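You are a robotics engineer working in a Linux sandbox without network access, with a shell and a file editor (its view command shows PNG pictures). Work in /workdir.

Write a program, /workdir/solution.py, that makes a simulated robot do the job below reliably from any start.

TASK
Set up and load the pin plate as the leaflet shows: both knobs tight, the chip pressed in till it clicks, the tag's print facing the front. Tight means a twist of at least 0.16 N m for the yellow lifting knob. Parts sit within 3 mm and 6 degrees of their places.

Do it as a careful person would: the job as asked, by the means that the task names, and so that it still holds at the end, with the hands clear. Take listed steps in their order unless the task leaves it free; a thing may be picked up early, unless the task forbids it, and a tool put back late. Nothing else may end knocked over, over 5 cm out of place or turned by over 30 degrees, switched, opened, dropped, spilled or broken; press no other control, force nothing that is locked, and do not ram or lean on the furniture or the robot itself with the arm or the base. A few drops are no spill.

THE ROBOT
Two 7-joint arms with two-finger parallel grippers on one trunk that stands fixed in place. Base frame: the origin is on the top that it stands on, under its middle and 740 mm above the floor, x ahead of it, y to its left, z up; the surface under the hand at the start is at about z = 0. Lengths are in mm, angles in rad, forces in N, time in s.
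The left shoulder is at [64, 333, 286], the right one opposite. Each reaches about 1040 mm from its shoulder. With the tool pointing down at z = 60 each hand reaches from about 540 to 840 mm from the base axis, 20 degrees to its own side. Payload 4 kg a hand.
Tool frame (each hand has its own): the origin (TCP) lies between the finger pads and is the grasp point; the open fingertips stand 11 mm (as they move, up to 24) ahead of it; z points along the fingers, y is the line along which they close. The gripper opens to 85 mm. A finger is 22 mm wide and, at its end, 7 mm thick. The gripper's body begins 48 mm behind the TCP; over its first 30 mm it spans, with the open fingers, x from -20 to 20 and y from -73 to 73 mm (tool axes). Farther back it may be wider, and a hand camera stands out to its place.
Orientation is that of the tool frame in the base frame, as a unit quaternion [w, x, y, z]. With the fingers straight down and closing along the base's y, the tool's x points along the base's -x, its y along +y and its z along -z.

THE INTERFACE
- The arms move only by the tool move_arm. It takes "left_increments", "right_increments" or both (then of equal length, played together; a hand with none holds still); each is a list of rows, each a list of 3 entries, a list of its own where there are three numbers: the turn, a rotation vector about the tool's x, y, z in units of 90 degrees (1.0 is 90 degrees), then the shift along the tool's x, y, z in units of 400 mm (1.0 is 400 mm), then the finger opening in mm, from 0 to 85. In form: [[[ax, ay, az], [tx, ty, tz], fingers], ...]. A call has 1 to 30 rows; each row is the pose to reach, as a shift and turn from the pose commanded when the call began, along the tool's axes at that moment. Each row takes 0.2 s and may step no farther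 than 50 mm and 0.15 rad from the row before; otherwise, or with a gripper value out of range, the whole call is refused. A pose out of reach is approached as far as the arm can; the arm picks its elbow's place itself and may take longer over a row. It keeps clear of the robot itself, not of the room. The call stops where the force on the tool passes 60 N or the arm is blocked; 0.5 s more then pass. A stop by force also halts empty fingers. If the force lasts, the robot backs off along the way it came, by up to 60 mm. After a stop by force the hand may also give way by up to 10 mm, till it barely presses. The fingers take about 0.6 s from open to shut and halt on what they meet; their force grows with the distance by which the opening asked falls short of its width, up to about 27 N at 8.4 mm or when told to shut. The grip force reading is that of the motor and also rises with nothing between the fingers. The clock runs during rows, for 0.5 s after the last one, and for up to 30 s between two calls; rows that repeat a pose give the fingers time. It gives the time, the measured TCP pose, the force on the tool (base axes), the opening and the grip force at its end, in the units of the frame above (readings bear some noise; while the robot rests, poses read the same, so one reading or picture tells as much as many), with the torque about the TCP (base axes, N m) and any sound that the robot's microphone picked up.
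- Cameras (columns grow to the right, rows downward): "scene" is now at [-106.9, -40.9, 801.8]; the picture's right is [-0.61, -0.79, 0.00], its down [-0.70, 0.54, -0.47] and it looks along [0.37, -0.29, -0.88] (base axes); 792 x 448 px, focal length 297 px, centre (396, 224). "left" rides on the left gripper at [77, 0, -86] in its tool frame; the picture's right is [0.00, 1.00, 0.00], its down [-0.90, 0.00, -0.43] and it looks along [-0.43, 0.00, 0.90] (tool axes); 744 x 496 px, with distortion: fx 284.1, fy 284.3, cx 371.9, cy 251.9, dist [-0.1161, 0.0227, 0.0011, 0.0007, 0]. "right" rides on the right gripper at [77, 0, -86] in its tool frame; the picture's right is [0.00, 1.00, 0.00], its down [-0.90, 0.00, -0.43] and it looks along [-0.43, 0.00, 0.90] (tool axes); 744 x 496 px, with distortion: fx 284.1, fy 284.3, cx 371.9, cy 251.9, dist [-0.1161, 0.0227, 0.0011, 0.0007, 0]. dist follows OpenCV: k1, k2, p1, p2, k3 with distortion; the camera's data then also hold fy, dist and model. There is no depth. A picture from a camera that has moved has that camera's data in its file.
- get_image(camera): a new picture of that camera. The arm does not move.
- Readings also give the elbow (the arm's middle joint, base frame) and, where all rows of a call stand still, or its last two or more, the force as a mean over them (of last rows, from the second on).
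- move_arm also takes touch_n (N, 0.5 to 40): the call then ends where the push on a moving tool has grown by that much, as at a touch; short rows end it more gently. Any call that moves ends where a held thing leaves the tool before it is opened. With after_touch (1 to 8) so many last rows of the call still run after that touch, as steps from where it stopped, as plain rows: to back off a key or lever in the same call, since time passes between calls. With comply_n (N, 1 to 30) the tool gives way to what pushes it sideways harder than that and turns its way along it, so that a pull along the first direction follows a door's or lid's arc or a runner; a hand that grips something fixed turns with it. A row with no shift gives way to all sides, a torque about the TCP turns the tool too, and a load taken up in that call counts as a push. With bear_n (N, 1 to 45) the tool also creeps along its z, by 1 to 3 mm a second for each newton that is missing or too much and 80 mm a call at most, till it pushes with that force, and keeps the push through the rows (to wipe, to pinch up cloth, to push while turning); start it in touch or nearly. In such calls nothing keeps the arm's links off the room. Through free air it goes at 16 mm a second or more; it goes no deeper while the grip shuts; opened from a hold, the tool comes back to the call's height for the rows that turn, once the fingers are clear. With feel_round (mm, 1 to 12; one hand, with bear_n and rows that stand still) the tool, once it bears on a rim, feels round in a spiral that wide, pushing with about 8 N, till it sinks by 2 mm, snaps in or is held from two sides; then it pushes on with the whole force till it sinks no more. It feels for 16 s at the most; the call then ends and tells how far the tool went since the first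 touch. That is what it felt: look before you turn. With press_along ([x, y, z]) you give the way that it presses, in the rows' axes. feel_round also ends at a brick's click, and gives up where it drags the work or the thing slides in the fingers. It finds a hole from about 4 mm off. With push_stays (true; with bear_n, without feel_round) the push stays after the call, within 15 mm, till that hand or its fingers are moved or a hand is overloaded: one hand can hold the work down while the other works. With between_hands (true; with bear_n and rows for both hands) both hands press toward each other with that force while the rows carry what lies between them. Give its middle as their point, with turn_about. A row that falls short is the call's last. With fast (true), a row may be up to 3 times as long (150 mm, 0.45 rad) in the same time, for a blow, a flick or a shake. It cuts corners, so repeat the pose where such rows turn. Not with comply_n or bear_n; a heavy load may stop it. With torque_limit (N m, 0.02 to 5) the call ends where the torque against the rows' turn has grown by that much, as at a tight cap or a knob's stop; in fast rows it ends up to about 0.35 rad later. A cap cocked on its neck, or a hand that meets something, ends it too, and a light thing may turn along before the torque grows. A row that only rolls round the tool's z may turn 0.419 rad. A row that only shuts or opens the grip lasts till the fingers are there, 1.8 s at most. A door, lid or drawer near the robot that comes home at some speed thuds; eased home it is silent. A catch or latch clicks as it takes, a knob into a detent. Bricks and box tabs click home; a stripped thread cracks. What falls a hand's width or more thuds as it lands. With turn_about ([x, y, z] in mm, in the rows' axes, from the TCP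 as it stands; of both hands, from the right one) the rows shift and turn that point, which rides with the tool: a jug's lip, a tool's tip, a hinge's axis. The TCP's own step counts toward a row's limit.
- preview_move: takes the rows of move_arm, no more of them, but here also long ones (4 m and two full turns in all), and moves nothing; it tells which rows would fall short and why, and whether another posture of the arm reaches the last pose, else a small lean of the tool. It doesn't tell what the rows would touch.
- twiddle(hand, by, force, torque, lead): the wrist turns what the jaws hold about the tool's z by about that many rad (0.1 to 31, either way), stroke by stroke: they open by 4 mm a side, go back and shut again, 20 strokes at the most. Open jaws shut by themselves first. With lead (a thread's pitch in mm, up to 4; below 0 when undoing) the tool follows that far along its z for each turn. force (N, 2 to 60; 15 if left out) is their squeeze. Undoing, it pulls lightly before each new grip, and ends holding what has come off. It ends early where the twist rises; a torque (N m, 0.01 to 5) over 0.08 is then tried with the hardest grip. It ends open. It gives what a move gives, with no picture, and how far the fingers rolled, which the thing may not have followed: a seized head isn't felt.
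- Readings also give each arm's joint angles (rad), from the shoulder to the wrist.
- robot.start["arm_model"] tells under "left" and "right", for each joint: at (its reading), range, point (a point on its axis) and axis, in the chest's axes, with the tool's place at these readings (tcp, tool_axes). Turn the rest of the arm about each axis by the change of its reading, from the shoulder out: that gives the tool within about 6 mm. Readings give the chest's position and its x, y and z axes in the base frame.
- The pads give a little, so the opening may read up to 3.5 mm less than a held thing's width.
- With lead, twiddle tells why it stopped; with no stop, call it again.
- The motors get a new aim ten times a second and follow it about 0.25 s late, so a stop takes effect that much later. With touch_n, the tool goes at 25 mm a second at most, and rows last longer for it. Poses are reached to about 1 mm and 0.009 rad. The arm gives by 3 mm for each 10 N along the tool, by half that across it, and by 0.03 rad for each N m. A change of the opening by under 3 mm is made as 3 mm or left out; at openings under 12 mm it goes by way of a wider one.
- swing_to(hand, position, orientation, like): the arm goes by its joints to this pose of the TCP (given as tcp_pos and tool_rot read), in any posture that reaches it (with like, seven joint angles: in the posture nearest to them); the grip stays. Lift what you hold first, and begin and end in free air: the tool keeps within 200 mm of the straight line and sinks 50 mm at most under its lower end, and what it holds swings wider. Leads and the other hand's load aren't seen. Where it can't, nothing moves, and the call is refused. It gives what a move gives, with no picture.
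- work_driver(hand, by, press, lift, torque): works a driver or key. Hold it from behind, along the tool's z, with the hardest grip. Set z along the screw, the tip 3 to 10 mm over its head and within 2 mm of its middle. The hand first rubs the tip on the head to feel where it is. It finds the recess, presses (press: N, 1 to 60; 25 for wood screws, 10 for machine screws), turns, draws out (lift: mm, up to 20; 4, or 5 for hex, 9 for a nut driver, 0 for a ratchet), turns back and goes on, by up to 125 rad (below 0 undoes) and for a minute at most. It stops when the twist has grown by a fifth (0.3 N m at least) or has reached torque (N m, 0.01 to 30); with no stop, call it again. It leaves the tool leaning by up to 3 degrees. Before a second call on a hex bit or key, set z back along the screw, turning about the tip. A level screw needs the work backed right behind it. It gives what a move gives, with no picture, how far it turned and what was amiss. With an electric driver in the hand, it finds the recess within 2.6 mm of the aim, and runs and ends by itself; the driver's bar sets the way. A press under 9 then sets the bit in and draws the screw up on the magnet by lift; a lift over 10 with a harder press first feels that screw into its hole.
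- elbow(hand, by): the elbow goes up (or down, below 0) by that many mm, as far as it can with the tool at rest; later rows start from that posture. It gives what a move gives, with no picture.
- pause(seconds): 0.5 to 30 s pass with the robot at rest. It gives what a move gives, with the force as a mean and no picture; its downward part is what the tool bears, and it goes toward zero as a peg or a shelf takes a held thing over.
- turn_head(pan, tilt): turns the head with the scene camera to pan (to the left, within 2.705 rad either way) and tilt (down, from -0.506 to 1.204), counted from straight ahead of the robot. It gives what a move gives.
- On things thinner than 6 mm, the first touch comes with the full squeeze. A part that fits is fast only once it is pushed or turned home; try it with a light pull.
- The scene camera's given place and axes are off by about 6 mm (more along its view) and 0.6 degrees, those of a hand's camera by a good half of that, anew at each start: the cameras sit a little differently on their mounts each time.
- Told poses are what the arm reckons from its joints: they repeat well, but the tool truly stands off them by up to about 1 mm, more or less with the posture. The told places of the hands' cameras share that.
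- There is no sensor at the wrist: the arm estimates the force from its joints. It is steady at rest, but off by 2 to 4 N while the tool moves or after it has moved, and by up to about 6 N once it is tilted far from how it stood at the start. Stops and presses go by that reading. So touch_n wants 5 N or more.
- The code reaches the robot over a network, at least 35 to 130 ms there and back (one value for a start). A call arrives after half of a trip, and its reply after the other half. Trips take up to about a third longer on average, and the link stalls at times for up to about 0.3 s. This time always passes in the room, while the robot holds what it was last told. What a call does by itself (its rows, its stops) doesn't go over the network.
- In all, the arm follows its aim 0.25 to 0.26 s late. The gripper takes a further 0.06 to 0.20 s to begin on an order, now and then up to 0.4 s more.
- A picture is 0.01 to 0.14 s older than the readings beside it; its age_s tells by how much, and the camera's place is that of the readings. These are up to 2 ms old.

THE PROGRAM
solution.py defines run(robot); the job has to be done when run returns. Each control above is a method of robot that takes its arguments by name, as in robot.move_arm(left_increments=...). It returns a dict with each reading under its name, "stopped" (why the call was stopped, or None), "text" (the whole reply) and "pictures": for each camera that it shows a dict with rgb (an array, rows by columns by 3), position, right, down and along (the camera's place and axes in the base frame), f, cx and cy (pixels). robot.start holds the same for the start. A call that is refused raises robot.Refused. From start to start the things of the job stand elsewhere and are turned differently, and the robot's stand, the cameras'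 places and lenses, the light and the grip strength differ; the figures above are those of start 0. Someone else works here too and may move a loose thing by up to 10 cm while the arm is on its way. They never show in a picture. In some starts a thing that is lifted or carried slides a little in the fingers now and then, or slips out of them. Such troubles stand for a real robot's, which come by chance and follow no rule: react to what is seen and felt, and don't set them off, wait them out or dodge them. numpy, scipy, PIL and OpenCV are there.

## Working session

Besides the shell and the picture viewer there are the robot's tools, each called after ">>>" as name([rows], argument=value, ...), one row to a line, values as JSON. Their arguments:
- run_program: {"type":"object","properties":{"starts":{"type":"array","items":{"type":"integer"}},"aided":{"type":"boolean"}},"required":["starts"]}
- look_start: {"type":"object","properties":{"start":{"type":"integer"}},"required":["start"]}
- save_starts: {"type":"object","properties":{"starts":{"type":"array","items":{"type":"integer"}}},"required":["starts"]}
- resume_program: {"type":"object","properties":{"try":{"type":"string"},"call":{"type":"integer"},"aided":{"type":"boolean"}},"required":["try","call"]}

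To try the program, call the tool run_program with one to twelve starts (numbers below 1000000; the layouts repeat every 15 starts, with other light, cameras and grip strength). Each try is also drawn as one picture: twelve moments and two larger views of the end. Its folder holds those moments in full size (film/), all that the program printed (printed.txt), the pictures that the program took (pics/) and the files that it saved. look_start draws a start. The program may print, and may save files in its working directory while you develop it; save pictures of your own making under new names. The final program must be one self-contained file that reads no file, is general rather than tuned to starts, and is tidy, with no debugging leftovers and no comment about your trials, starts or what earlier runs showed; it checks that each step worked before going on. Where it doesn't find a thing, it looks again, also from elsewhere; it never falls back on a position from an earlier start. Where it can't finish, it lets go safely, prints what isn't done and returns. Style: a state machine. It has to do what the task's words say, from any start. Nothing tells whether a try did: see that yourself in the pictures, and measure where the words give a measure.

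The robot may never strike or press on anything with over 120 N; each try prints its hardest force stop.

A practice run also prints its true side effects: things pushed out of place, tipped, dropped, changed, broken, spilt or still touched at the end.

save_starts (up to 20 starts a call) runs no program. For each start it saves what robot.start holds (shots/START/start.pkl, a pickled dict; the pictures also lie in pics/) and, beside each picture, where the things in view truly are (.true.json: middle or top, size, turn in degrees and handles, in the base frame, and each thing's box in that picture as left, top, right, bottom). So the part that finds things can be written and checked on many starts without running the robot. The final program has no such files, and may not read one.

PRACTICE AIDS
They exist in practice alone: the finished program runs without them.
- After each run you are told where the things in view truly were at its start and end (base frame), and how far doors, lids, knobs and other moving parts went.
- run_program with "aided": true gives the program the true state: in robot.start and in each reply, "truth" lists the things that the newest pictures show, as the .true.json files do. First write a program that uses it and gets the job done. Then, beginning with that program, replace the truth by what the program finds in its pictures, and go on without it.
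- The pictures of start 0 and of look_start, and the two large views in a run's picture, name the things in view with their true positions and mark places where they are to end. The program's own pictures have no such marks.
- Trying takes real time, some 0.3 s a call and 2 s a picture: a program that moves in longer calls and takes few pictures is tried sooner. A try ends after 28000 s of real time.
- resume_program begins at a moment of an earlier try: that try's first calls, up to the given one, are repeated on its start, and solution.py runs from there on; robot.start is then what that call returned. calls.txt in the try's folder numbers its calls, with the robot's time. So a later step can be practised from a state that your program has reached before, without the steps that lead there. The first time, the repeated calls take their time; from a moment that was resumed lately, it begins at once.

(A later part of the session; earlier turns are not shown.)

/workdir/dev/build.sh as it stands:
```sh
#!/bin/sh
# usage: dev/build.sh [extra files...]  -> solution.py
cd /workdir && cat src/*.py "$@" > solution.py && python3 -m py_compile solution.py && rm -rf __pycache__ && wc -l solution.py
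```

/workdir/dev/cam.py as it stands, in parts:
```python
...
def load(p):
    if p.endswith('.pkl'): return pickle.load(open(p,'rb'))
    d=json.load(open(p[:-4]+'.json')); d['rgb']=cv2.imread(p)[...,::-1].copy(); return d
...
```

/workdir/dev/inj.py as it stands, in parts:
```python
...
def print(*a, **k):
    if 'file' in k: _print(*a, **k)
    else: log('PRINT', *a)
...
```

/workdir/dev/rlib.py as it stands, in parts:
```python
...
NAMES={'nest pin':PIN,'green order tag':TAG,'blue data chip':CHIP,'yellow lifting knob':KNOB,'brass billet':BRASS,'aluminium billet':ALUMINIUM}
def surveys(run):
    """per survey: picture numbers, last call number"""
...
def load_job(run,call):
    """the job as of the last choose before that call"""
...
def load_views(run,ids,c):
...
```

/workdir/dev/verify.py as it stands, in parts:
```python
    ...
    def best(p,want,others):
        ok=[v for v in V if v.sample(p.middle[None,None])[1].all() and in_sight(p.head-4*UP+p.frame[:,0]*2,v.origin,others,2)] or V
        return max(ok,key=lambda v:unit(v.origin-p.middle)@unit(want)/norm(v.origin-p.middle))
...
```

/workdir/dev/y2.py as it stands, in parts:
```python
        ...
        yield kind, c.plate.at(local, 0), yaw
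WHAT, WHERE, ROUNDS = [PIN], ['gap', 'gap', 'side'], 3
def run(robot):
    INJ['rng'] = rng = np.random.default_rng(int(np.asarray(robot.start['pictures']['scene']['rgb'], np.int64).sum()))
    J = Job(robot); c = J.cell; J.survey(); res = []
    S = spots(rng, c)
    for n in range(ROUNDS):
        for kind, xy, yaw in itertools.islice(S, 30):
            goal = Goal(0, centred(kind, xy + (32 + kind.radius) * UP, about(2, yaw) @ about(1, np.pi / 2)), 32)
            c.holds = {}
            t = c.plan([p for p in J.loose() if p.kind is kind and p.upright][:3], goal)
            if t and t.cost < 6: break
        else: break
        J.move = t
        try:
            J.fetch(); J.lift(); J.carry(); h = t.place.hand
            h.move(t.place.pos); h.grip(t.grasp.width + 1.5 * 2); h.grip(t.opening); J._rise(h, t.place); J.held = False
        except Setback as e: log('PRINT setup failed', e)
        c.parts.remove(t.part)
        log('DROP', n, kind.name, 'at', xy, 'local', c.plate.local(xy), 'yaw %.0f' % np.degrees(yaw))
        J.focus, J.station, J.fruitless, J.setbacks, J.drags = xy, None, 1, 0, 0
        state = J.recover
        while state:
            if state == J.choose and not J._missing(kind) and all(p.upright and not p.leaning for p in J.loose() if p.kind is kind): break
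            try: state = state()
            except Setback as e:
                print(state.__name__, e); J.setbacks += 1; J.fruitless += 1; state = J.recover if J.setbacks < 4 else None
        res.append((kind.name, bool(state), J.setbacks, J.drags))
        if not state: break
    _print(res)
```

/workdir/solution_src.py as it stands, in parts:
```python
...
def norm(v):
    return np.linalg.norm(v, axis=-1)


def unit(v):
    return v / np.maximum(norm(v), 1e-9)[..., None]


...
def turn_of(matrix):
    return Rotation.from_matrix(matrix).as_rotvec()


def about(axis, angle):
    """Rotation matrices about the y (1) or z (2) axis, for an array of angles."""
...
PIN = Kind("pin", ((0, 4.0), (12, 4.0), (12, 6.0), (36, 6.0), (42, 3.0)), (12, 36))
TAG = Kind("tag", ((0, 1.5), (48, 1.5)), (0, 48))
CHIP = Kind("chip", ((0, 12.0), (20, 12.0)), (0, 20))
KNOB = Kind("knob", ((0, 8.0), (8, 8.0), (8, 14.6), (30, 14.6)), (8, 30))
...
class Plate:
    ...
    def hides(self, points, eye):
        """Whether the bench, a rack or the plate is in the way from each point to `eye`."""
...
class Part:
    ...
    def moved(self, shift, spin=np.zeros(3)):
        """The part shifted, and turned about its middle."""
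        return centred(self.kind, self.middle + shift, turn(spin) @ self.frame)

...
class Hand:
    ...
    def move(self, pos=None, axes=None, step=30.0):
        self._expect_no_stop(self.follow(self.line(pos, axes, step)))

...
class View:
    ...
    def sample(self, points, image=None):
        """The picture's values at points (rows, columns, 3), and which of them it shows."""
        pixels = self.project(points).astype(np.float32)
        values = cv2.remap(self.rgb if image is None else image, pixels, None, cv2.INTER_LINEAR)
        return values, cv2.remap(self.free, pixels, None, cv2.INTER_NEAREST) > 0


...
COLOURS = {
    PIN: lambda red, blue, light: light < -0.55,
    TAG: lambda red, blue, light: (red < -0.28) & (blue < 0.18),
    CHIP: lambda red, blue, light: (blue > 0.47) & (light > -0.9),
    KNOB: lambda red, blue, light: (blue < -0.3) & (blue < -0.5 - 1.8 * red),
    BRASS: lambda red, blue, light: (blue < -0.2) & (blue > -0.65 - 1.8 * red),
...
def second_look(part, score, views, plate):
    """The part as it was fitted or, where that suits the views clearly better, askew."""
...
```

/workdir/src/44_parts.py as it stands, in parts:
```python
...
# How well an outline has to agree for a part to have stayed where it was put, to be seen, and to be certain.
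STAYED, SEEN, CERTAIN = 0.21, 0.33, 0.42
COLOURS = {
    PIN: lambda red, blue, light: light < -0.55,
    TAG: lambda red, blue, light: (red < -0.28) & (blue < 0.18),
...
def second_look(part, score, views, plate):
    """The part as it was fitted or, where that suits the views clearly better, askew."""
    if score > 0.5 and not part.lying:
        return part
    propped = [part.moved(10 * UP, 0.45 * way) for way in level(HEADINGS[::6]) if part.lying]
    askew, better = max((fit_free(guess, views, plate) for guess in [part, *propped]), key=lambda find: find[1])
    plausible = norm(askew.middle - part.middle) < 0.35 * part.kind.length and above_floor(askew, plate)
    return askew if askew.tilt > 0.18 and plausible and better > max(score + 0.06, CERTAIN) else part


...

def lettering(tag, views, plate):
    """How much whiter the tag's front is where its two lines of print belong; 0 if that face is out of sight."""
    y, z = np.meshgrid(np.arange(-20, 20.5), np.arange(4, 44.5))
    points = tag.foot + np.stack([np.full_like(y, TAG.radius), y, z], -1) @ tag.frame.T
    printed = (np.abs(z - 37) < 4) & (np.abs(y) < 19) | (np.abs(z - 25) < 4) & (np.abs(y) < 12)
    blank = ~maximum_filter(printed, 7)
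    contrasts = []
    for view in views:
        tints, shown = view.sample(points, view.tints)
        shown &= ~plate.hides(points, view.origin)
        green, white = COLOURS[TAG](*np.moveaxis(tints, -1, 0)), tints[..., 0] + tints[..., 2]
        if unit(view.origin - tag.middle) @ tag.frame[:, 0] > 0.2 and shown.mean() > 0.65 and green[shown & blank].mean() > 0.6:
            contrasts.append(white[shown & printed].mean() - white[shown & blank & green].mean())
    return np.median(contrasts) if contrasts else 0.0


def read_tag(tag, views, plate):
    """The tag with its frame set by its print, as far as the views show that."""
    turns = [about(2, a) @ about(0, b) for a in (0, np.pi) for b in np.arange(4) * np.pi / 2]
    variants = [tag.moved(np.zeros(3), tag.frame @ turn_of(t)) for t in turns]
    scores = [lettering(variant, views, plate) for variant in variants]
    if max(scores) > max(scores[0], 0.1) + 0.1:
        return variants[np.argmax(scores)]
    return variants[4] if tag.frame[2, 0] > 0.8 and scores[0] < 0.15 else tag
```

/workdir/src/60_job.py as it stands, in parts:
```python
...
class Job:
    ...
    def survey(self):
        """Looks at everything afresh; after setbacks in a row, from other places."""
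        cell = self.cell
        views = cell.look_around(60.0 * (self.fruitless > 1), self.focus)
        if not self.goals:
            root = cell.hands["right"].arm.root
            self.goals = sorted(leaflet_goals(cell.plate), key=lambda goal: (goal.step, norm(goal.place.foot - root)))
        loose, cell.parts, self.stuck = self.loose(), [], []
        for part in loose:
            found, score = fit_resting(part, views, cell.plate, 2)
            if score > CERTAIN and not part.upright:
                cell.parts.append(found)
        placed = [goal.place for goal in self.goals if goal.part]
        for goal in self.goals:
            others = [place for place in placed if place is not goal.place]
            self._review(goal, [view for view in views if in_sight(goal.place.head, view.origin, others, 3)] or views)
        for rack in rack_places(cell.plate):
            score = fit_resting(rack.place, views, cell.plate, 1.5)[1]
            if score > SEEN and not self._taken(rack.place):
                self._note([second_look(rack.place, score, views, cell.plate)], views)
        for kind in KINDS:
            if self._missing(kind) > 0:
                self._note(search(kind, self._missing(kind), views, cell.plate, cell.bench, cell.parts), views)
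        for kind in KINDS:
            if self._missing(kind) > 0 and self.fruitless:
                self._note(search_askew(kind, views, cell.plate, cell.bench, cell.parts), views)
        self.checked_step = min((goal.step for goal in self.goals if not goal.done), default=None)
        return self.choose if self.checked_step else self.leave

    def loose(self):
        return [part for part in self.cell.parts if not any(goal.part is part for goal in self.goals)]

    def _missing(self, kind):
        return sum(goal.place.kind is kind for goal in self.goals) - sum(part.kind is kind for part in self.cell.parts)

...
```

```bash
cd /workdir; grep -c "^S" /tmp/c.txt; grep "^S" /tmp/c.txt | grep -v "true tilt 90 " | cut -c1-130; grep "^L" /tmp/c.txt | grep -v -E "\(0, 90.0\)" | cut -c3-170 | sed 's/  */ /g' | head -70; echo; grep "^L" /tmp/c.txt | grep -E "\(0, 90.0\)" | sed 's/.*z \[[^]]*\] \[//; s/\]//' | awk '{m=0;for(i=2;i<=8;i++) if($i>m) m=$i; printf "%.2f/%.2f ",$1,m}'
```

```text
73
S 028_start58 2 tag [89.0, -479.0, 13.0] true tilt 119 was 0 score 0.49 gain 0.10 tilt 27 err 12.2 1.7
S 028_start58 3 tag [89.0, -479.0, 13.0] true tilt 119 was 0 score 0.52 gain 0.11 tilt 27 err 12.0 1.8
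S 028_start69 2 tag [198.0, -683.0, 8.0] true tilt 82 was 0 score 0.50 gain 0.11 tilt 12 err 6.5 1.0
S 022_start62 2 pin [132.0, -486.0, 26.0] true tilt 89 was 0 score 0.41 gain 0.01 tilt 0 err 0.6 0.6
S 027_start45 5 pin [248.0, -594.0, 9.0] true tilt 101 was 0 score 0.38 gain 0.09 tilt 10 err 3.3 1.8
S 028_start45 1 tag [190.0, -591.0, 5.0] true tilt 82 was 0 score 0.53 gain 0.09 tilt 9 err 4.2 1.8
020_start46 1 [ 170. -700. 26.] (0, 91.0) x [ 1. -0. 0.] z [0. 0. 1.] [ 0.3 0.02 -0.01 0. 0.08 -0.11 -0.17 -0.02]
020_start48 2 [ 170. -649. 27.] None x [ 1. -0. 0.] z [0. 0. 1.] [ 0.25 0.01 -0.02 -0.03 -0.02 -0.03 -0.04 -0.02]
020_start48 3 [ 170. -649. 27.] None x [ 1. -0. 0.] z [0. 0. 1.] [ 0.25 0.02 -0.03 -0.02 -0.05 -0.01 -0. -0.05]
020_start50 1 [ 132. -510. 31.] None x [ 1. -0. 0.] z [0. 0. 1.] [ 0.34 -0.22 -0.35 0.14 0. 0. 0. 0. ]
020_start50 2 [ 132. -510. 31.] (15, 89.0) x [ 1. -0. 0.] z [0. 0. 1.] [ 0.36 -0.22 -0.36 0.11 0. 0. 0. 0. ]
020_start52 3 [ 170. -651. 27.] None x [ 1. -0. 0.] z [0. 0. 1.] [ 0.24 0.05 0.03 0.01 -0.05 0.01 -0.02 -0.07]
022_start61 0 [ 169. -700. 27.] None x [ 1. -0. 0.] z [0. 0. 1.] [ 0.13 0.04 0.02 -0.01 -0.01 -0.03 -0.07 -0.06]
022_start61 1 [ 169. -700. 27.] None x [ 1. -0. 0.] z [0. 0. 1.] [ 0.11 0.03 0.04 -0. -0.01 -0.04 -0.06 -0.06]
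022_start61 6 [ 126. -542. 44.] None x [1. 0. 0.] z [0. 0. 1.] [ 1. 0.23 -0.27 0.06 0.08 0.19 -0.07 -0.19]
022_start61 7 [ 131. -562. 31.] None x [ 1. -0. 0.] z [0. 0. 1.] [ 0.64 0.06 -0.1 -0.01 0. 0.16 -0.11 0. ]
022_start63 5 [ 169. -650. 27.] None x [ 1. -0. 0.] z [0. 0. 1.] [ 0.21 0.02 0.03 -0.02 -0.02 -0. -0.04 -0.07]
022_start63 6 [ 131. -513. 31.] (16, 89.0) x [ 1. -0. 0.] z [0. 0. 1.] [ 0.33 0.11 -0.34 -0.31 0.15 0.18 -0.09 -0.21]
022_start63 7 [ 131. -513. 31.] None x [ 1. -0. 0.] z [0. 0. 1.] [ 0.34 0.08 -0.36 -0.27 0. 0. 0. 0. ]
022_start63 8 [ 131. -514. 31.] (16, 89.0) x [ 1. -0. 0.] z [0. 0. 1.] [ 0.33 0.07 -0.35 -0.22 0. 0. 0. 0. ]
022_start63 16 [ 131. -514. 31.] None x [ 1. -0. 0.] z [0. 0. 1.] [ 0.29 0.1 -0.33 -0.23 0. 0. 0. 0. ]
022_start68 0 [ 171. -749. 26.] None x [1. 0. 0.] z [0. 0. 1.] [ 0.09 0.05 0.02 -0.01 0. -0.07 -0.06 -0.01]
022_start68 6 [ 132. -611. 30.] None x [1. 0. 0.] z [0. 0. 1.] [ 0.68 0.06 -0.15 0.01 0.02 0.01 -0.1 -0.11]
022_start68 7 [ 132. -611. 30.] None x [1. 0. 0.] z [0. 0. 1.] [ 0.69 0.08 -0.15 -0.03 0.02 -0.01 -0.11 -0.1 ]
023_start66 2 [ 71. -530. 1.] (90, 82.0) x [0. 0. 1.] z [-1. 0.2 0. ] [ 0.79 0.1 -0.14 0.13 0. 0. 0. 0. ]
023_start69 0 [ 170. -749. 27.] None x [1. 0. 0.] z [0. 0. 1.] [ 0.14 0.02 0.01 -0.02 0.03 -0.11 -0.06 0.06]
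023_start69 1 [ 150. -603. 22.] (90, -112.0) x [-0. -0. -1.] z [ 0.9 -0.4 0. ] [ 0. 0. 0. 0. 0.02 0.03 -0.03 -0.04]
023_start69 2 [ 170. -748. 27.] None x [ 1. -0. 0.] z [0. 0. 1.] [0. 0. 0. 0. 0. 0. 0. 0.]
023_start69 3 [ 152. -687. 24.] (180, -90.0) x [ 1. -0. 0.] z [ 0. 0. -1.] [ 0.28 -0. -0.06 0.07 0.84 0. 0. 0.49]
023_start69 4 [ 152. -686. 24.] (180, -90.0) x [ 1. -0. 0.] z [ 0. 0. -1.] [ 0.27 0.04 -0.06 0.09 0.4 0. 0. 0.42]
027_start53 4 [ 169. -751. 27.] None x [1. 0. 0.] z [0. 0. 1.] [ 0.1 0.02 0.03 0.01 0.02 -0.04 -0.05 -0.02]
027_start53 5 [ 169. -751. 27.] None x [1. 0. 0.] z [0. 0. 1.] [ 0.25 0.01 0.03 0.06 -0.05 -0.07 -0.01 0. ]
028_start46 1 [ 143. -680. 24.] (180, -90.0) x [1. 0. 0.] z [0. 0. 1.] [-0.06 -0.02 0.18 0.05 0.06 -0.05 -0.06 0.07]
028_start46 2 [ 135. -586. 44.] (180, -91.0) x [ 1. -0. -0.] z [-0. -0. -1.] [ 0.57 0.01 -0.1 0.15 -0.09 0.16 0.05 -0.11]
028_start58 2 [ 91. -481. 1.] (119, 90.0) x [ 0. -0. 1.] z [-1. 0. 0.] [ 0.5 -0.11 -0.34 0.17 0. 0. 0. 0. ]
028_start58 3 [ 91. -480. 1.] (119, 90.0) x [0. 0. 1.] z [-1. -0. 0.] [ 0.55 -0.02 -0.28 0.14 0. 0. 0. 0. ]
028_start64 1 [ 138. -537. 44.] (0, 91.0) x [1. 0. 0.] z [0. 0. 1.] [ 0.74 0.16 -0.27 0.03 -0. 0.09 -0.02 0.04]
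028_start64 2 [ 153. -504. 21.] (90, 86.0) x [-0. 0. -1.] z [-1. 0.1 0. ] [ 0. 0. 0. 0. -0.01 -0.01 0. 0. ]
028_start64 3 [ 188. -438. 21.] (90, 101.0) x [-0. 0. -1.] z [-1. -0.2 0. ] [ 0. 0. 0. 0. -0.02 -0.01 0.02 -0. ]
028_start64 4 [ 132. -511. 31.] (180, -90.0) x [ 1. -0. 0.] z [0. 0. 1.] [-0.01 0.15 0.57 0.13 0. 0. 0. 0. ]
028_start69 0 [ 170. -749. 27.] None x [1. 0. 0.] z [0. 0. 1.] [ 0.14 0.02 0.02 -0.01 0.02 -0.1 -0.05 0.05]
028_start69 1 [ 166. -623. 22.] (90, 177.0) x [ 0. -0. -1.] z [-0. -1. 0.] [ 0. 0. 0. 0. -0.04 0.04 0.04 -0.04]
028_start69 2 [ 197. -683. 2.] (82, -157.0) x [-0. 0. 1.] z [-0.4 0.9 -0. ] [ 0.07 -0.04 -0.04 0.07 0. 0. 0. 0. ]
028_start69 3 [ 209. -681. 8.] None x [-0.1 0.2 -1. ] z [ 0.4 -0.9 -0.2] [ 0. 0. 0. 0. -0.02 0.07 0.03 -0.07]
028_start69 4 [ 336. -531. 2.] (90, 100.0) x [0. 0. 1.] z [-1. -0.2 0. ] [ 0.57 0.08 -0.13 0.07 0. 0. 0. 0. ]
020_start47 1 [ 171. -649. 27.] None x [1. 0. 0.] z [0. 0. 1.] [ 0.3 0.02 -0. 0.01 0.06 -0.13 -0.11 0.03]
020_start47 2 [ 171. -649. 27.] None x [1. 0. 0.] z [0. 0. 1.] [ 0.19 0.04 -0.01 -0.01 -0.03 -0.02 -0.04 -0.03]
020_start54 2 [ 170. -750. 27.] None x [1. 0. 0.] z [0. 0. 1.] [ 0.11 -0.01 -0.02 0.01 0. 0. 0. 0. ]
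020_start57 1 [ 131. -512. 31.] None x [ 1. -0. 0.] z [0. 0. 1.] [ 0.6 0.04 -0.14 -0.01 0. 0. 0. 0. ]
020_start57 2 [ 131. -512. 31.] None x [ 1. -0. 0.] z [0. 0. 1.] [ 0.72 0.05 -0.13 0.03 0. 0. 0. 0. ]
022_start62 1 [ 171. -650. 27.] None x [1. 0. 0.] z [0. 0. 1.] [ 0.29 0.04 0.02 0.01 -0.03 0.06 0. -0.08]
022_start62 6 [ 171. -650. 27.] None x [1. 0. 0.] z [0. 0. 1.] [ 0.3 0.05 -0. -0.02 0. 0.05 -0.04 -0.09]
022_start62 7 [ 133. -512. 31.] None x [1. 0. 0.] z [0. 0. 1.] [ 0.67 0.02 -0.09 0.02 0. 0. 0. 0. ]
022_start64 4 [ 170. -650. 27.] (15, 89.0) x [ 1. -0. 0.] z [0. 0. 1.] [ 0.07 0.13 -0.02 -0.15 0.03 0.08 -0.04 -0.14]
022_start64 5 [ 132. -512. 31.] (18, 90.0) x [ 1. -0. 0.] z [0. 0. 1.] [ 0.31 -0.01 -0.28 -0.07 0. 0. 0. 0. ]
022_start64 6 [ 132. -512. 31.] (18, 90.0) x [ 1. -0. 0.] z [0. 0. 1.] [ 0.3 -0. -0.3 -0.09 0. 0. 0. 0. ]
023_start67 2 [ 162. -491. 21.] (90, 89.0) x [-0. 0. -1.] z [-1. 0. 0.] [ 0. 0. 0. 0. -0.02 -0.01 0.01 0. ]
023_start67 3 [ 341. -346. 1.] (90, 0.0) x [ 0. 0. -1.] z [0. 1. 0.] [ 0. 0. 0. 0. 0. -0. -0.01 0.01]
023_start67 4 [ 341. -346. 1.] (90, 0.0) x [ 0. 0. -1.] z [0. 1. 0.] [ 0. 0. 0. 0. 0. -0.01 -0.01 -0. ]
027_start51 1 [ 170. -651. 27.] None x [ 1. -0. 0.] z [0. 0. 1.] [ 0.17 0.03 0.04 0. -0.02 -0.01 -0.02 -0.05]
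027_start51 3 [ 170. -651. 27.] None x [ 1. -0. 0.] z [0. 0. 1.] [ 0.31 0.01 0.01 0.03 -0.02 -0.02 -0.02 -0.04]
028_start45 1 [ 191. -593. 1.] (82, -180.0) x [ 0. -0. -1.] z [ 0. -1. 0.] [ 0. 0. 0. 0. -0.1 0.03 0.13 0.02]
028_start45 2 [ 322. -534. 1.] (90, 90.0) x [-0. 0. -1.] z [-1. -0. 0.] [ 0. 0. 0. 0. -0.01 -0.02 -0.03 0.01]
028_start45 3 [ 133. -512. 31.] (180, -90.0) x [1. 0. 0.] z [0. 0. 1.] [-0.05 0.12 0.52 0.1 0. 0. 0. 0. ]
028_start53 0 [ 170. -751. 27.] None x [1. 0. 0.] z [0. 0. 1.] [ 0.11 0.03 0.04 0.01 0.01 -0.04 -0.06 -0.02]
028_start53 1 [ 147. -628. 44.] (180, -84.0) x [1. 0.1 0. ] z [ 0. -0. -1.] [ 0.56 0.02 -0.11 0.15 -0.06 0.01 0.02 -0.03]
028_start53 2 [ 289. -292. 1.] (90, -177.0) x [ 0. -0. -1.] z [ 0.1 -1. 0. ] [ 0. 0. 0. 0. 0. 0.02 -0.02 -0.04]
028_start53 3 [ 131. -613. 31.] (180, -90.0) x [1. 0. 0.] z [ 0. -0. -1.] [ 0.5 0.09 -0.03 0.13 -0.1 -0.15 0.02 0.04]
028_start63 2 [ 134. -480. 21.] (90, 91.0) x [-0. 0. -1.] z [-1. -0. 0.] [ 0. 0. 0. 0. -0.02 -0.01 0.01 0. ]
028_start63 3 [ 131. -512. 31.] (180, -90.0) x [ 1. -0. 0.] z [0. 0. 1.] [-0.03 0.12 0.53 0.12 0. 0. 0. 0. ]

0.15/0.02 0.70/0.21 0.68/0.19 0.19/0.05 0.23/0.03 0.23/0.07 0.15/0.06 0.15/0.06 0.18/0.04 0.67/0.04 0.65/0.04 0.17/0.04 0.66/0.10 0.15/0.03 0.12/0.04 0.65/0.12 0.19/0.04 0.31/0.06 0.16/0.06 0.15/0.05 0.60/0.11 0.54/0.12 0.28/0.02 0.43/0.11 0.58/0.02 0.19/0.03 0.40/0.06 0.29/0.03 0.27/0.01 0.11/0.05 0.11/0.04 0.12/0.03 0.69/0.19 0.18/0.05 0.73/0.18 0.25/0.04 0.77/0.04 0.15/0.06 0.18/0.04 0.66/0.11 0.79/0.11 0.20/0.01 0.19/0.03 0.19/0.03 0.69/0.04 0.69/0.06 0.16/0.03 0.66/0.06 0.17/0.03 0.17/0.03 0.74/0.06 0.24/0.02 0.22/0.04 0.24/0.04 0.23/0.03 0.39/0.12 0.89/0.09 0.66/0.09 0.28/0.04 0.32/0.05 0.23/0.04 0.38/0.08 0.68/0.09 0.99/0.17 0.73/0.05 0.17/0.05 0.74/0.16 0.14/0.04 0.21/0.06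 0.21/0.01 0.41/0.06 0.31/0.05 0.18/0.05 0.66/0.05 0.20/0.05 0.72/0.21 0.23/0.06 0.55/0.14 0.89/0.18 0.59/0.04 
```

```bash
cd /workdir && export OPENBLAS_NUM_THREADS=1; cat > dev/t58.py <<'EOF'
exec(open('/workdir/dev/rlib.py').read())
out=[]
for run in sys.argv[2:]:
    last={}
    for n,(ids,call) in enumerate(surveys(run)):
        J=load_job(run,call+3);c=J.cell
        for p in c.parts:
            if p.kind is not TAG: continue
            key=tuple((p.middle/10).round());last[key]=last.get(key,0)+1
            if last[key]>2: continue
            V,T=load_views(run,ids,c)
            o=min([o for o in T if NAMES[o['name']] is p.kind],key=lambda o:norm(p.middle-o['centre']),default=None)
            p=second_look(p,0.4,V,c.plate)
            turns = [about(2, a) @ about(0, b) for a in (0, np.pi) for b in np.arange(4) * np.pi / 2]
            y, z = np.meshgrid(np.arange(-20, 20.5), np.arange(4, 44.5));D=[]
            for t in turns:
                tag=p.moved(np.zeros(3), p.frame @ turn_of(t));points = tag.foot + np.stack([np.full_like(y, TAG.radius), y, z], -1) @ tag.frame.T
                D.append([])
                for v in V:
                    if unit(v.origin - tag.middle) @ tag.frame[:, 0] > 0.2:
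                        tints,shown=v.sample(points,v.tints);D[-1].append((tints,shown&~c.plate.hides(points,v.origin)))
            out.append((run,n,p.middle,p.frame,o and (o['tilt'],o['yaw']),D))
pickle.dump(out,open(sys.argv[1],'wb'))
EOF
A=$(ls runs | grep -E "^02[023678]_" | awk 'NR%2==0'); B=$(ls runs | grep -E "^02[023678]_" | awk 'NR%2==1'); (python3 dev/t58.py /tmp/a.pkl $A & python3 dev/t58.py /tmp/b.pkl $B; wait)
cat > dev/t59.py <<'EOF'
exec(open('/workdir/dev/lib.py').read())
y, z = np.meshgrid(np.arange(-20, 20.5), np.arange(4, 44.5))
printed = (np.abs(z - 37) < 4.5) & (np.abs(y) < 19) | (np.abs(z - 25) < 4.5) & (np.abs(y) < 12)
def score(D):
    R=[0,0]
    for tints,shown in D:
        white=tints[...,0]+tints[...,2];green=COLOURS[TAG](*np.moveaxis(tints,-1,0))
        white=gaussian_filter(white,1.5)
        if shown.mean()>0.65 and green[shown&~printed].mean()>0.6:
            r=np.corrcoef(white[shown],gaussian_filter(printed*1.,1.5)[shown])[0,1];con=white[shown&printed].mean()-white[shown&~printed].mean()
            R.append(r*(con>0.1))
    return np.max(R)
ok=[]
for run,n,m,f,o,D in pickle.load(open('/tmp/a.pkl','rb'))+pickle.load(open('/tmp/b.pkl','rb')):
    S=np.array([score(d) for d in D])
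    if S[0]>S[1:].max()+0.1 and S[1:].max()<0.5: ok.append((round(S[0],2),round(S[1:].max(),2)))
    else: print(run,n,m.round(),o,'x',f[:,0].round(1),'z',f[:,2].round(1),S)
print(len(ok),sorted(map(lambda t:tuple(map(float,t)),ok))[:25])
EOF
python3 dev/t59.py | sed 's/  */ /g'
```

```text
022_start61 6 [ 126. -542. 44.] None x [1. 0. 0.] z [0. 0. 1.] [ 0.95 0.28 -0. 0. -0. 0.51 -0. -0. ]
023_start69 1 [ 150. -603. 22.] (90, -112.0) x [-0. -0. -1.] z [ 0.9 -0.4 0. ] [ 0. 0. 0. 0. 0.57 0. -0. -0. ]
023_start69 2 [ 170. -748. 27.] None x [ 1. -0. 0.] z [0. 0. 1.] [0 0 0 0 0 0 0 0]
028_start46 1 [ 143. -680. 24.] (180, -90.0) x [1. 0. 0.] z [0. 0. 1.] [ 0.67 0.58 0.64 -0. 0. -0. -0. 0. ]
028_start46 2 [ 135. -586. 44.] (180, -91.0) x [ 1. -0. -0.] z [-0. -0. -1.] [ 0.96 0.17 -0. 0.39 -0. 0.59 0. -0. ]
028_start64 2 [ 153. -504. 21.] (90, 86.0) x [-0. 0. -1.] z [-1. 0.1 0. ] [ 0. 0. 0. 0. -0. -0. 0.56 0.56]
028_start64 3 [ 188. -438. 21.] (90, 101.0) x [-0. 0. -1.] z [-1. -0.2 0. ] [ 0. 0. 0. 0. -0. -0. 0. -0.]
028_start64 4 [ 132. -511. 31.] (180, -90.0) x [ 1. -0. 0.] z [0. 0. 1.] [-0. 0.43 0.95 0.26 0. 0. 0. 0. ]
028_start69 1 [ 166. -623. 22.] (90, 177.0) x [ 0. -0. -1.] z [-0. -1. 0.] [ 0. 0. 0. 0. 0.26 0.34 0. -0. ]
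028_start69 2 [ 198. -682. 7.] (82, -157.0) x [-0. -0.2 1. ] z [-0.4 0.9 0.2] [ 0. -0. -0. 0. 0. 0. 0. 0.]
028_start69 3 [ 209. -681. 8.] None x [-0. 0.2 -1. ] z [ 0.4 -0.9 -0.2] [ 0. 0. 0. 0. -0. 0. 0. -0.]
022_start64 9 [ 132. -507. 36.] (18, 90.0) x [ 1. 0. -0.] z [-0. 1. 0.3] [0.32 0.92 0.13 0.15 0. 0. 0. 0. ]
023_start67 2 [ 162. -491. 21.] (90, 89.0) x [-0. 0. -1.] z [-1. 0. 0.] [ 0. 0. 0. 0. -0. -0. -0. -0.]
023_start67 3 [ 341. -346. 1.] (90, 0.0) x [ 0. 0. -1.] z [0. 1. 0.] [ 0. 0. 0. 0. -0. 0. -0. -0.]
023_start67 4 [ 341. -346. 1.] (90, 0.0) x [ 0. 0. -1.] z [0. 1. 0.] [ 0. 0. 0. 0. 0. -0. -0. 0.]
028_start45 1 [ 191. -593. 1.] (82, -180.0) x [ 0. -0. -1.] z [ 0. -1. 0.] [ 0. 0. 0. 0. -0. 0. 0.61 0. ]
028_start45 2 [ 322. -534. 1.] (90, 90.0) x [-0. 0. -1.] z [-1. -0. 0.] [ 0. 0. 0. 0. -0. 0. -0. -0.]
028_start45 3 [ 133. -512. 31.] (180, -90.0) x [1. 0. 0.] z [0. 0. 1.] [-0. 0.27 0.95 0.28 0. 0. 0. 0. ]
028_start53 2 [ 289. -292. 1.] (90, -177.0) x [ 0. -0. -1.] z [ 0.1 -1. 0. ] [ 0. 0. 0. 0. -0. 0. -0. -0.]
028_start63 2 [ 134. -480. 21.] (90, 91.0) x [-0. 0. -1.] z [-1. -0. 0.] [ 0. 0. 0. 0. -0. 0. 0. -0.]
028_start63 3 [ 131. -512. 31.] (180, -90.0) x [ 1. -0. 0.] z [0. 0. 1.] [-0. 0.35 0.94 0.32 0. 0. 0. 0. ]
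151 [(0.39, -0.0), (0.43, -0.0), (0.46, -0.0), (0.47, 0.0), (0.47, -0.0), (0.47, -0.0), (0.48, -0.0), (0.49, -0.0), (0.49, -0.0), (0.49, -0.0), (0.5, -0.0), (0.5, 0.0), (0.5, -0.0), (0.52, -0.0), (0.52, -0.0), (0.53, 0.0), (0.53, 0.0), (0.53, -0.0), (0.54, -0.0), (0.55, 0.0), (0.56, -0.0), (0.56, 0.0), (0.56, -0.0), (0.58, -0.0), (0.59, -0.0)]
```

```bash
cd /workdir && python3 - <<'EOF'
p='src/44_parts.py';s=open(p).read()
old=s[s.index("def lettering("):]
new='''def lettering(tag, views, plate):
    """How well (up to 1) the tag's front matches its two lines of white print, in the view that matches best."""
    y, z = np.meshgrid(np.arange(-20, 20.5), np.arange(4, 44.5))
    points = tag.foot + np.stack([np.full_like(y, TAG.radius), y, z], -1) @ tag.frame.T
    printed = (np.abs(z - 37) < 4.5) & (np.abs(y) < 19) | (np.abs(z - 25) < 4.5) & (np.abs(y) < 12)
    matches = [0.0]
    for view in views:
        tints, shown = view.sample(points, view.tints)
        shown &= ~plate.hides(points, view.origin)
        white, green = gaussian_filter(tints[..., 0] + tints[..., 2], 1.5), COLOURS[TAG](*np.moveaxis(tints, -1, 0))
        if unit(view.origin - tag.middle) @ tag.frame[:, 0] < 0.2 or shown.mean() < 0.65:
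            continue
        if green[shown & ~printed].mean() > 0.6 and white[shown & printed].mean() > white[shown & ~printed].mean() + 0.1:
            matches.append(np.corrcoef(white[shown], gaussian_filter(1.0 * printed, 1.5)[shown])[0, 1])
    return max(matches)


def read_tag(tag, views, plate):
    """The tag with its frame set by its print, as far as the views show that."""
    turns = [about(2, a) @ about(0, b) for a in (0, np.pi) for b in np.arange(4) * np.pi / 2]
    variants = [tag.moved(np.zeros(3), tag.frame @ turn_of(t)) for t in turns]
    scores = [lettering(variant, views, plate) for variant in variants]
    if max(scores) > LEGIBLE:
        return variants[np.argmax(scores)]
    return variants[4] if tag.frame[2, 0] > 0.8 else tag
'''
s=s.replace(old,new)
s=s.replace("STAYED, SEEN, CERTAIN = 0.21, 0.33, 0.42\n","STAYED, SEEN, CERTAIN = 0.21, 0.33, 0.42\nLEGIBLE = 0.75\n")
s=s.replace("askew.tilt > 0.18 and plausible","askew.tilt > 0.12 and plausible")
open(p,'w').write(s)
EOF
for s in 53 46; do grep -E "^(DROP|PRINT|  TRUE|DRAG|FETCH)" runs/028_start$s/log.txt | grep -v -e "Not done" -e leaflet -e "soft jaw" | uniq | cut -c1-200; done; grep -h -A3 '"green order tag"' shots/{0,1,2,3,4,5,6,7,8,9,10,11,12,13,14}/pics/*scene.true.json | tr -d ' \n' | grep -o '"greenordertag"[^}]*' | cut -c1-100 | head -3;  python3 - <<'EOF'
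import pickle
T=pickle.load(open('/workdir/dev/truth.pkl','rb'))
print({n:[(o['yaw'],o['tilt']) for o in L if o['name']=='green order tag'] for n,L in (T.items() if isinstance(T,dict) else enumerate(T))})
EOF
```

```text
FETCH tag [ 169.5 -750.5   27. ]->[ 131.5 -612.5   31. ] right c0.9 open15 pick(l0 h-90) place(l0 h-90) foot[ 0. -0. 40.]
DROP 1 ('tag', 'swing') at [ 148.4 -675.2  124.7]
PRINT carry: the jaws do not hold the tag as they should
  TRUE green order tag [148.0, -628.0, 44.0] tilt 180 yaw -84.0 found 0.8 [ 0. -0. -1.]
FETCH tag [ 147.3 -628.2   44. ]U->[ 350.  -314.     1.5] RELAY lying right c4.3 open62 pick(l56 h-174) place(l-34 h90) foot[13. -0. 18.]
FETCH tag [ 349.9 -314.3    1.5]L->[ 131.5 -612.5   31. ] right c3.2 open62 pick(l45 h90) place(l-45 h0) foot[20. -0. 50.]
DROP 2 ('tag', 'swing') at [ 265.3 -361.6  110. ]
PRINT carry: the jaws do not hold the tag as they should
  TRUE green order tag [290.0, -291.0, 2.0] tilt 90 yaw -177.0 found 1.1 [ 0.05 -1.    0.  ]
FETCH tag [ 289.3 -291.7    1.5]L->[ 274.  -150.     1.5] RELAY lying right c3.7 open62 pick(l-34 h-87) place(l-34 h0) foot[-26.  -0.  44.]
FETCH tag [ 273.  -150.3    1.5]L->[ 131.5 -612.5   31. ] right c4.3 open62 pick(l-45 h-1) place(l45 h0) foot[-20.  -0.  50.]
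  TRUE green order tag [132.0, -612.0, 31.0] tilt 180 yaw -90.0 found 0.9 [ 0. -0. -1.]
FETCH tag [ 131.3 -612.5   31. ]U->[ 348.  -312.     1.5] RELAY lying right c4.6 open62 pick(l56 h-180) place(l-34 h90) foot[13. -0. 18.]
FETCH tag [ 347.7 -312.2    1.5]L->[ 131.5 -612.5   31. ] right c3.7 open62 pick(l-34 h-90) place(l56 h-180) foot[-26.  -0.  44.]
FETCH tag [ 169.5 -700.6   26.6]->[ 131.9 -562.5   30.6] right c1.3 open15 pick(l-11 h-90) place(l-11 h-90) foot[ 8. -0. 41.]
DROP 1 ('tag', 'swing') at [ 142.3 -591.   126.3]
PRINT carry: the jaws do not hold the tag as they should
  TRUE green order tag [143.0, -680.0, 24.0] tilt 180 yaw -90.0 found 0.6 [0. 0. 1.]
FETCH tag [ 143.1 -680.4   23.6]->[ 131.9 -562.5   30.6] right c2.0 open15 pick(l-34 h-90) place(l-34 h-90) foot[19. -0. 38.]
DROP 2 ('tag', 'swing') at [ 130.8 -554.4  125.1]
PRINT carry: the jaws do not hold the tag as they should
  TRUE green order tag [135.0, -586.0, 44.0] tilt 180 yaw -91.0 found 0.6 [-0. -0. -1.]
FETCH tag [ 135.1 -586.4   43.6]U->[276.  -98.    1.1] RELAY lying right c10.6 open54 pick(l-34 h180) place(l56 h0) foot[-14.  -0.  14.]
FETCH tag [276.5 -98.5   1.1]L->[ 131.9 -562.5   30.6] right c4.1 open62 pick(l45 h180) place(l-45 h180) foot[20. -0. 50.]
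"greenordertag","centre":[170.0,-650.0,27.0],"size":[50.0,3.0,48.0],"yaw":90.0,"tilt":0,"foot_top_z"
"greenordertag","centre":[170.0,-650.0,27.0],"size":[50.0,3.0,48.0],"yaw":90.0,"tilt":0,"foot_top_z"
"greenordertag","centre":[170.0,-650.0,27.0],"size":[50.0,3.0,48.0],"yaw":90.0,"tilt":0,"foot_top_z"
{0: [(90.0, 0)], 1: [], 2: [(90.0, 0)], 3: [(90.0, 0)], 4: [(90.0, 0)], 5: [(90.0, 0)], 6: [(90.0, 0)], 7: [(90.0, 0)], 8: [(90.0, 0)], 9: [(90.0, 0)], 10: [(90.0, 0)], 11: [(90.0, 0)], 12: [(90.0, 0)], 13: [(90.0, 0)], 14: [(90.0, 0)]}
```

```bash
cd /workdir && python3 - <<'EOF'
p='src/60_job.py';s=open(p).read()
s=s.replace("                cell.parts.append(found)\n","                cell.parts.append(second_look(found, score, views, cell.plate))\n")
open(p,'w').write(s)
p='dev/y2.py';s=open(p).read()
s=s.replace("WHAT, WHERE, ROUNDS = [PIN], ['gap', 'gap', 'side'], 3","WHAT, WHERE, ROUNDS = [TAG, TAG, KNOB, CHIP], ['gap', 'gap', 'side', 'edge'], 3")
s=s.replace("""            if state == J.choose and not J._missing(kind) and all(p.upright and not p.leaning for p in J.loose() if p.kind is kind): break
""","""            if state == J.choose and not J._missing(kind) and all(p.upright and not p.leaning for p in J.loose() if p.kind is kind): break
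            if state == J.fetch and J.move.goal.step: state = None; break
""")
open(p,'w').write(s)
EOF
dev/build.sh dev/trace.py dev/inj.py dev/y2.py
```

```text
2280 solution.py
```

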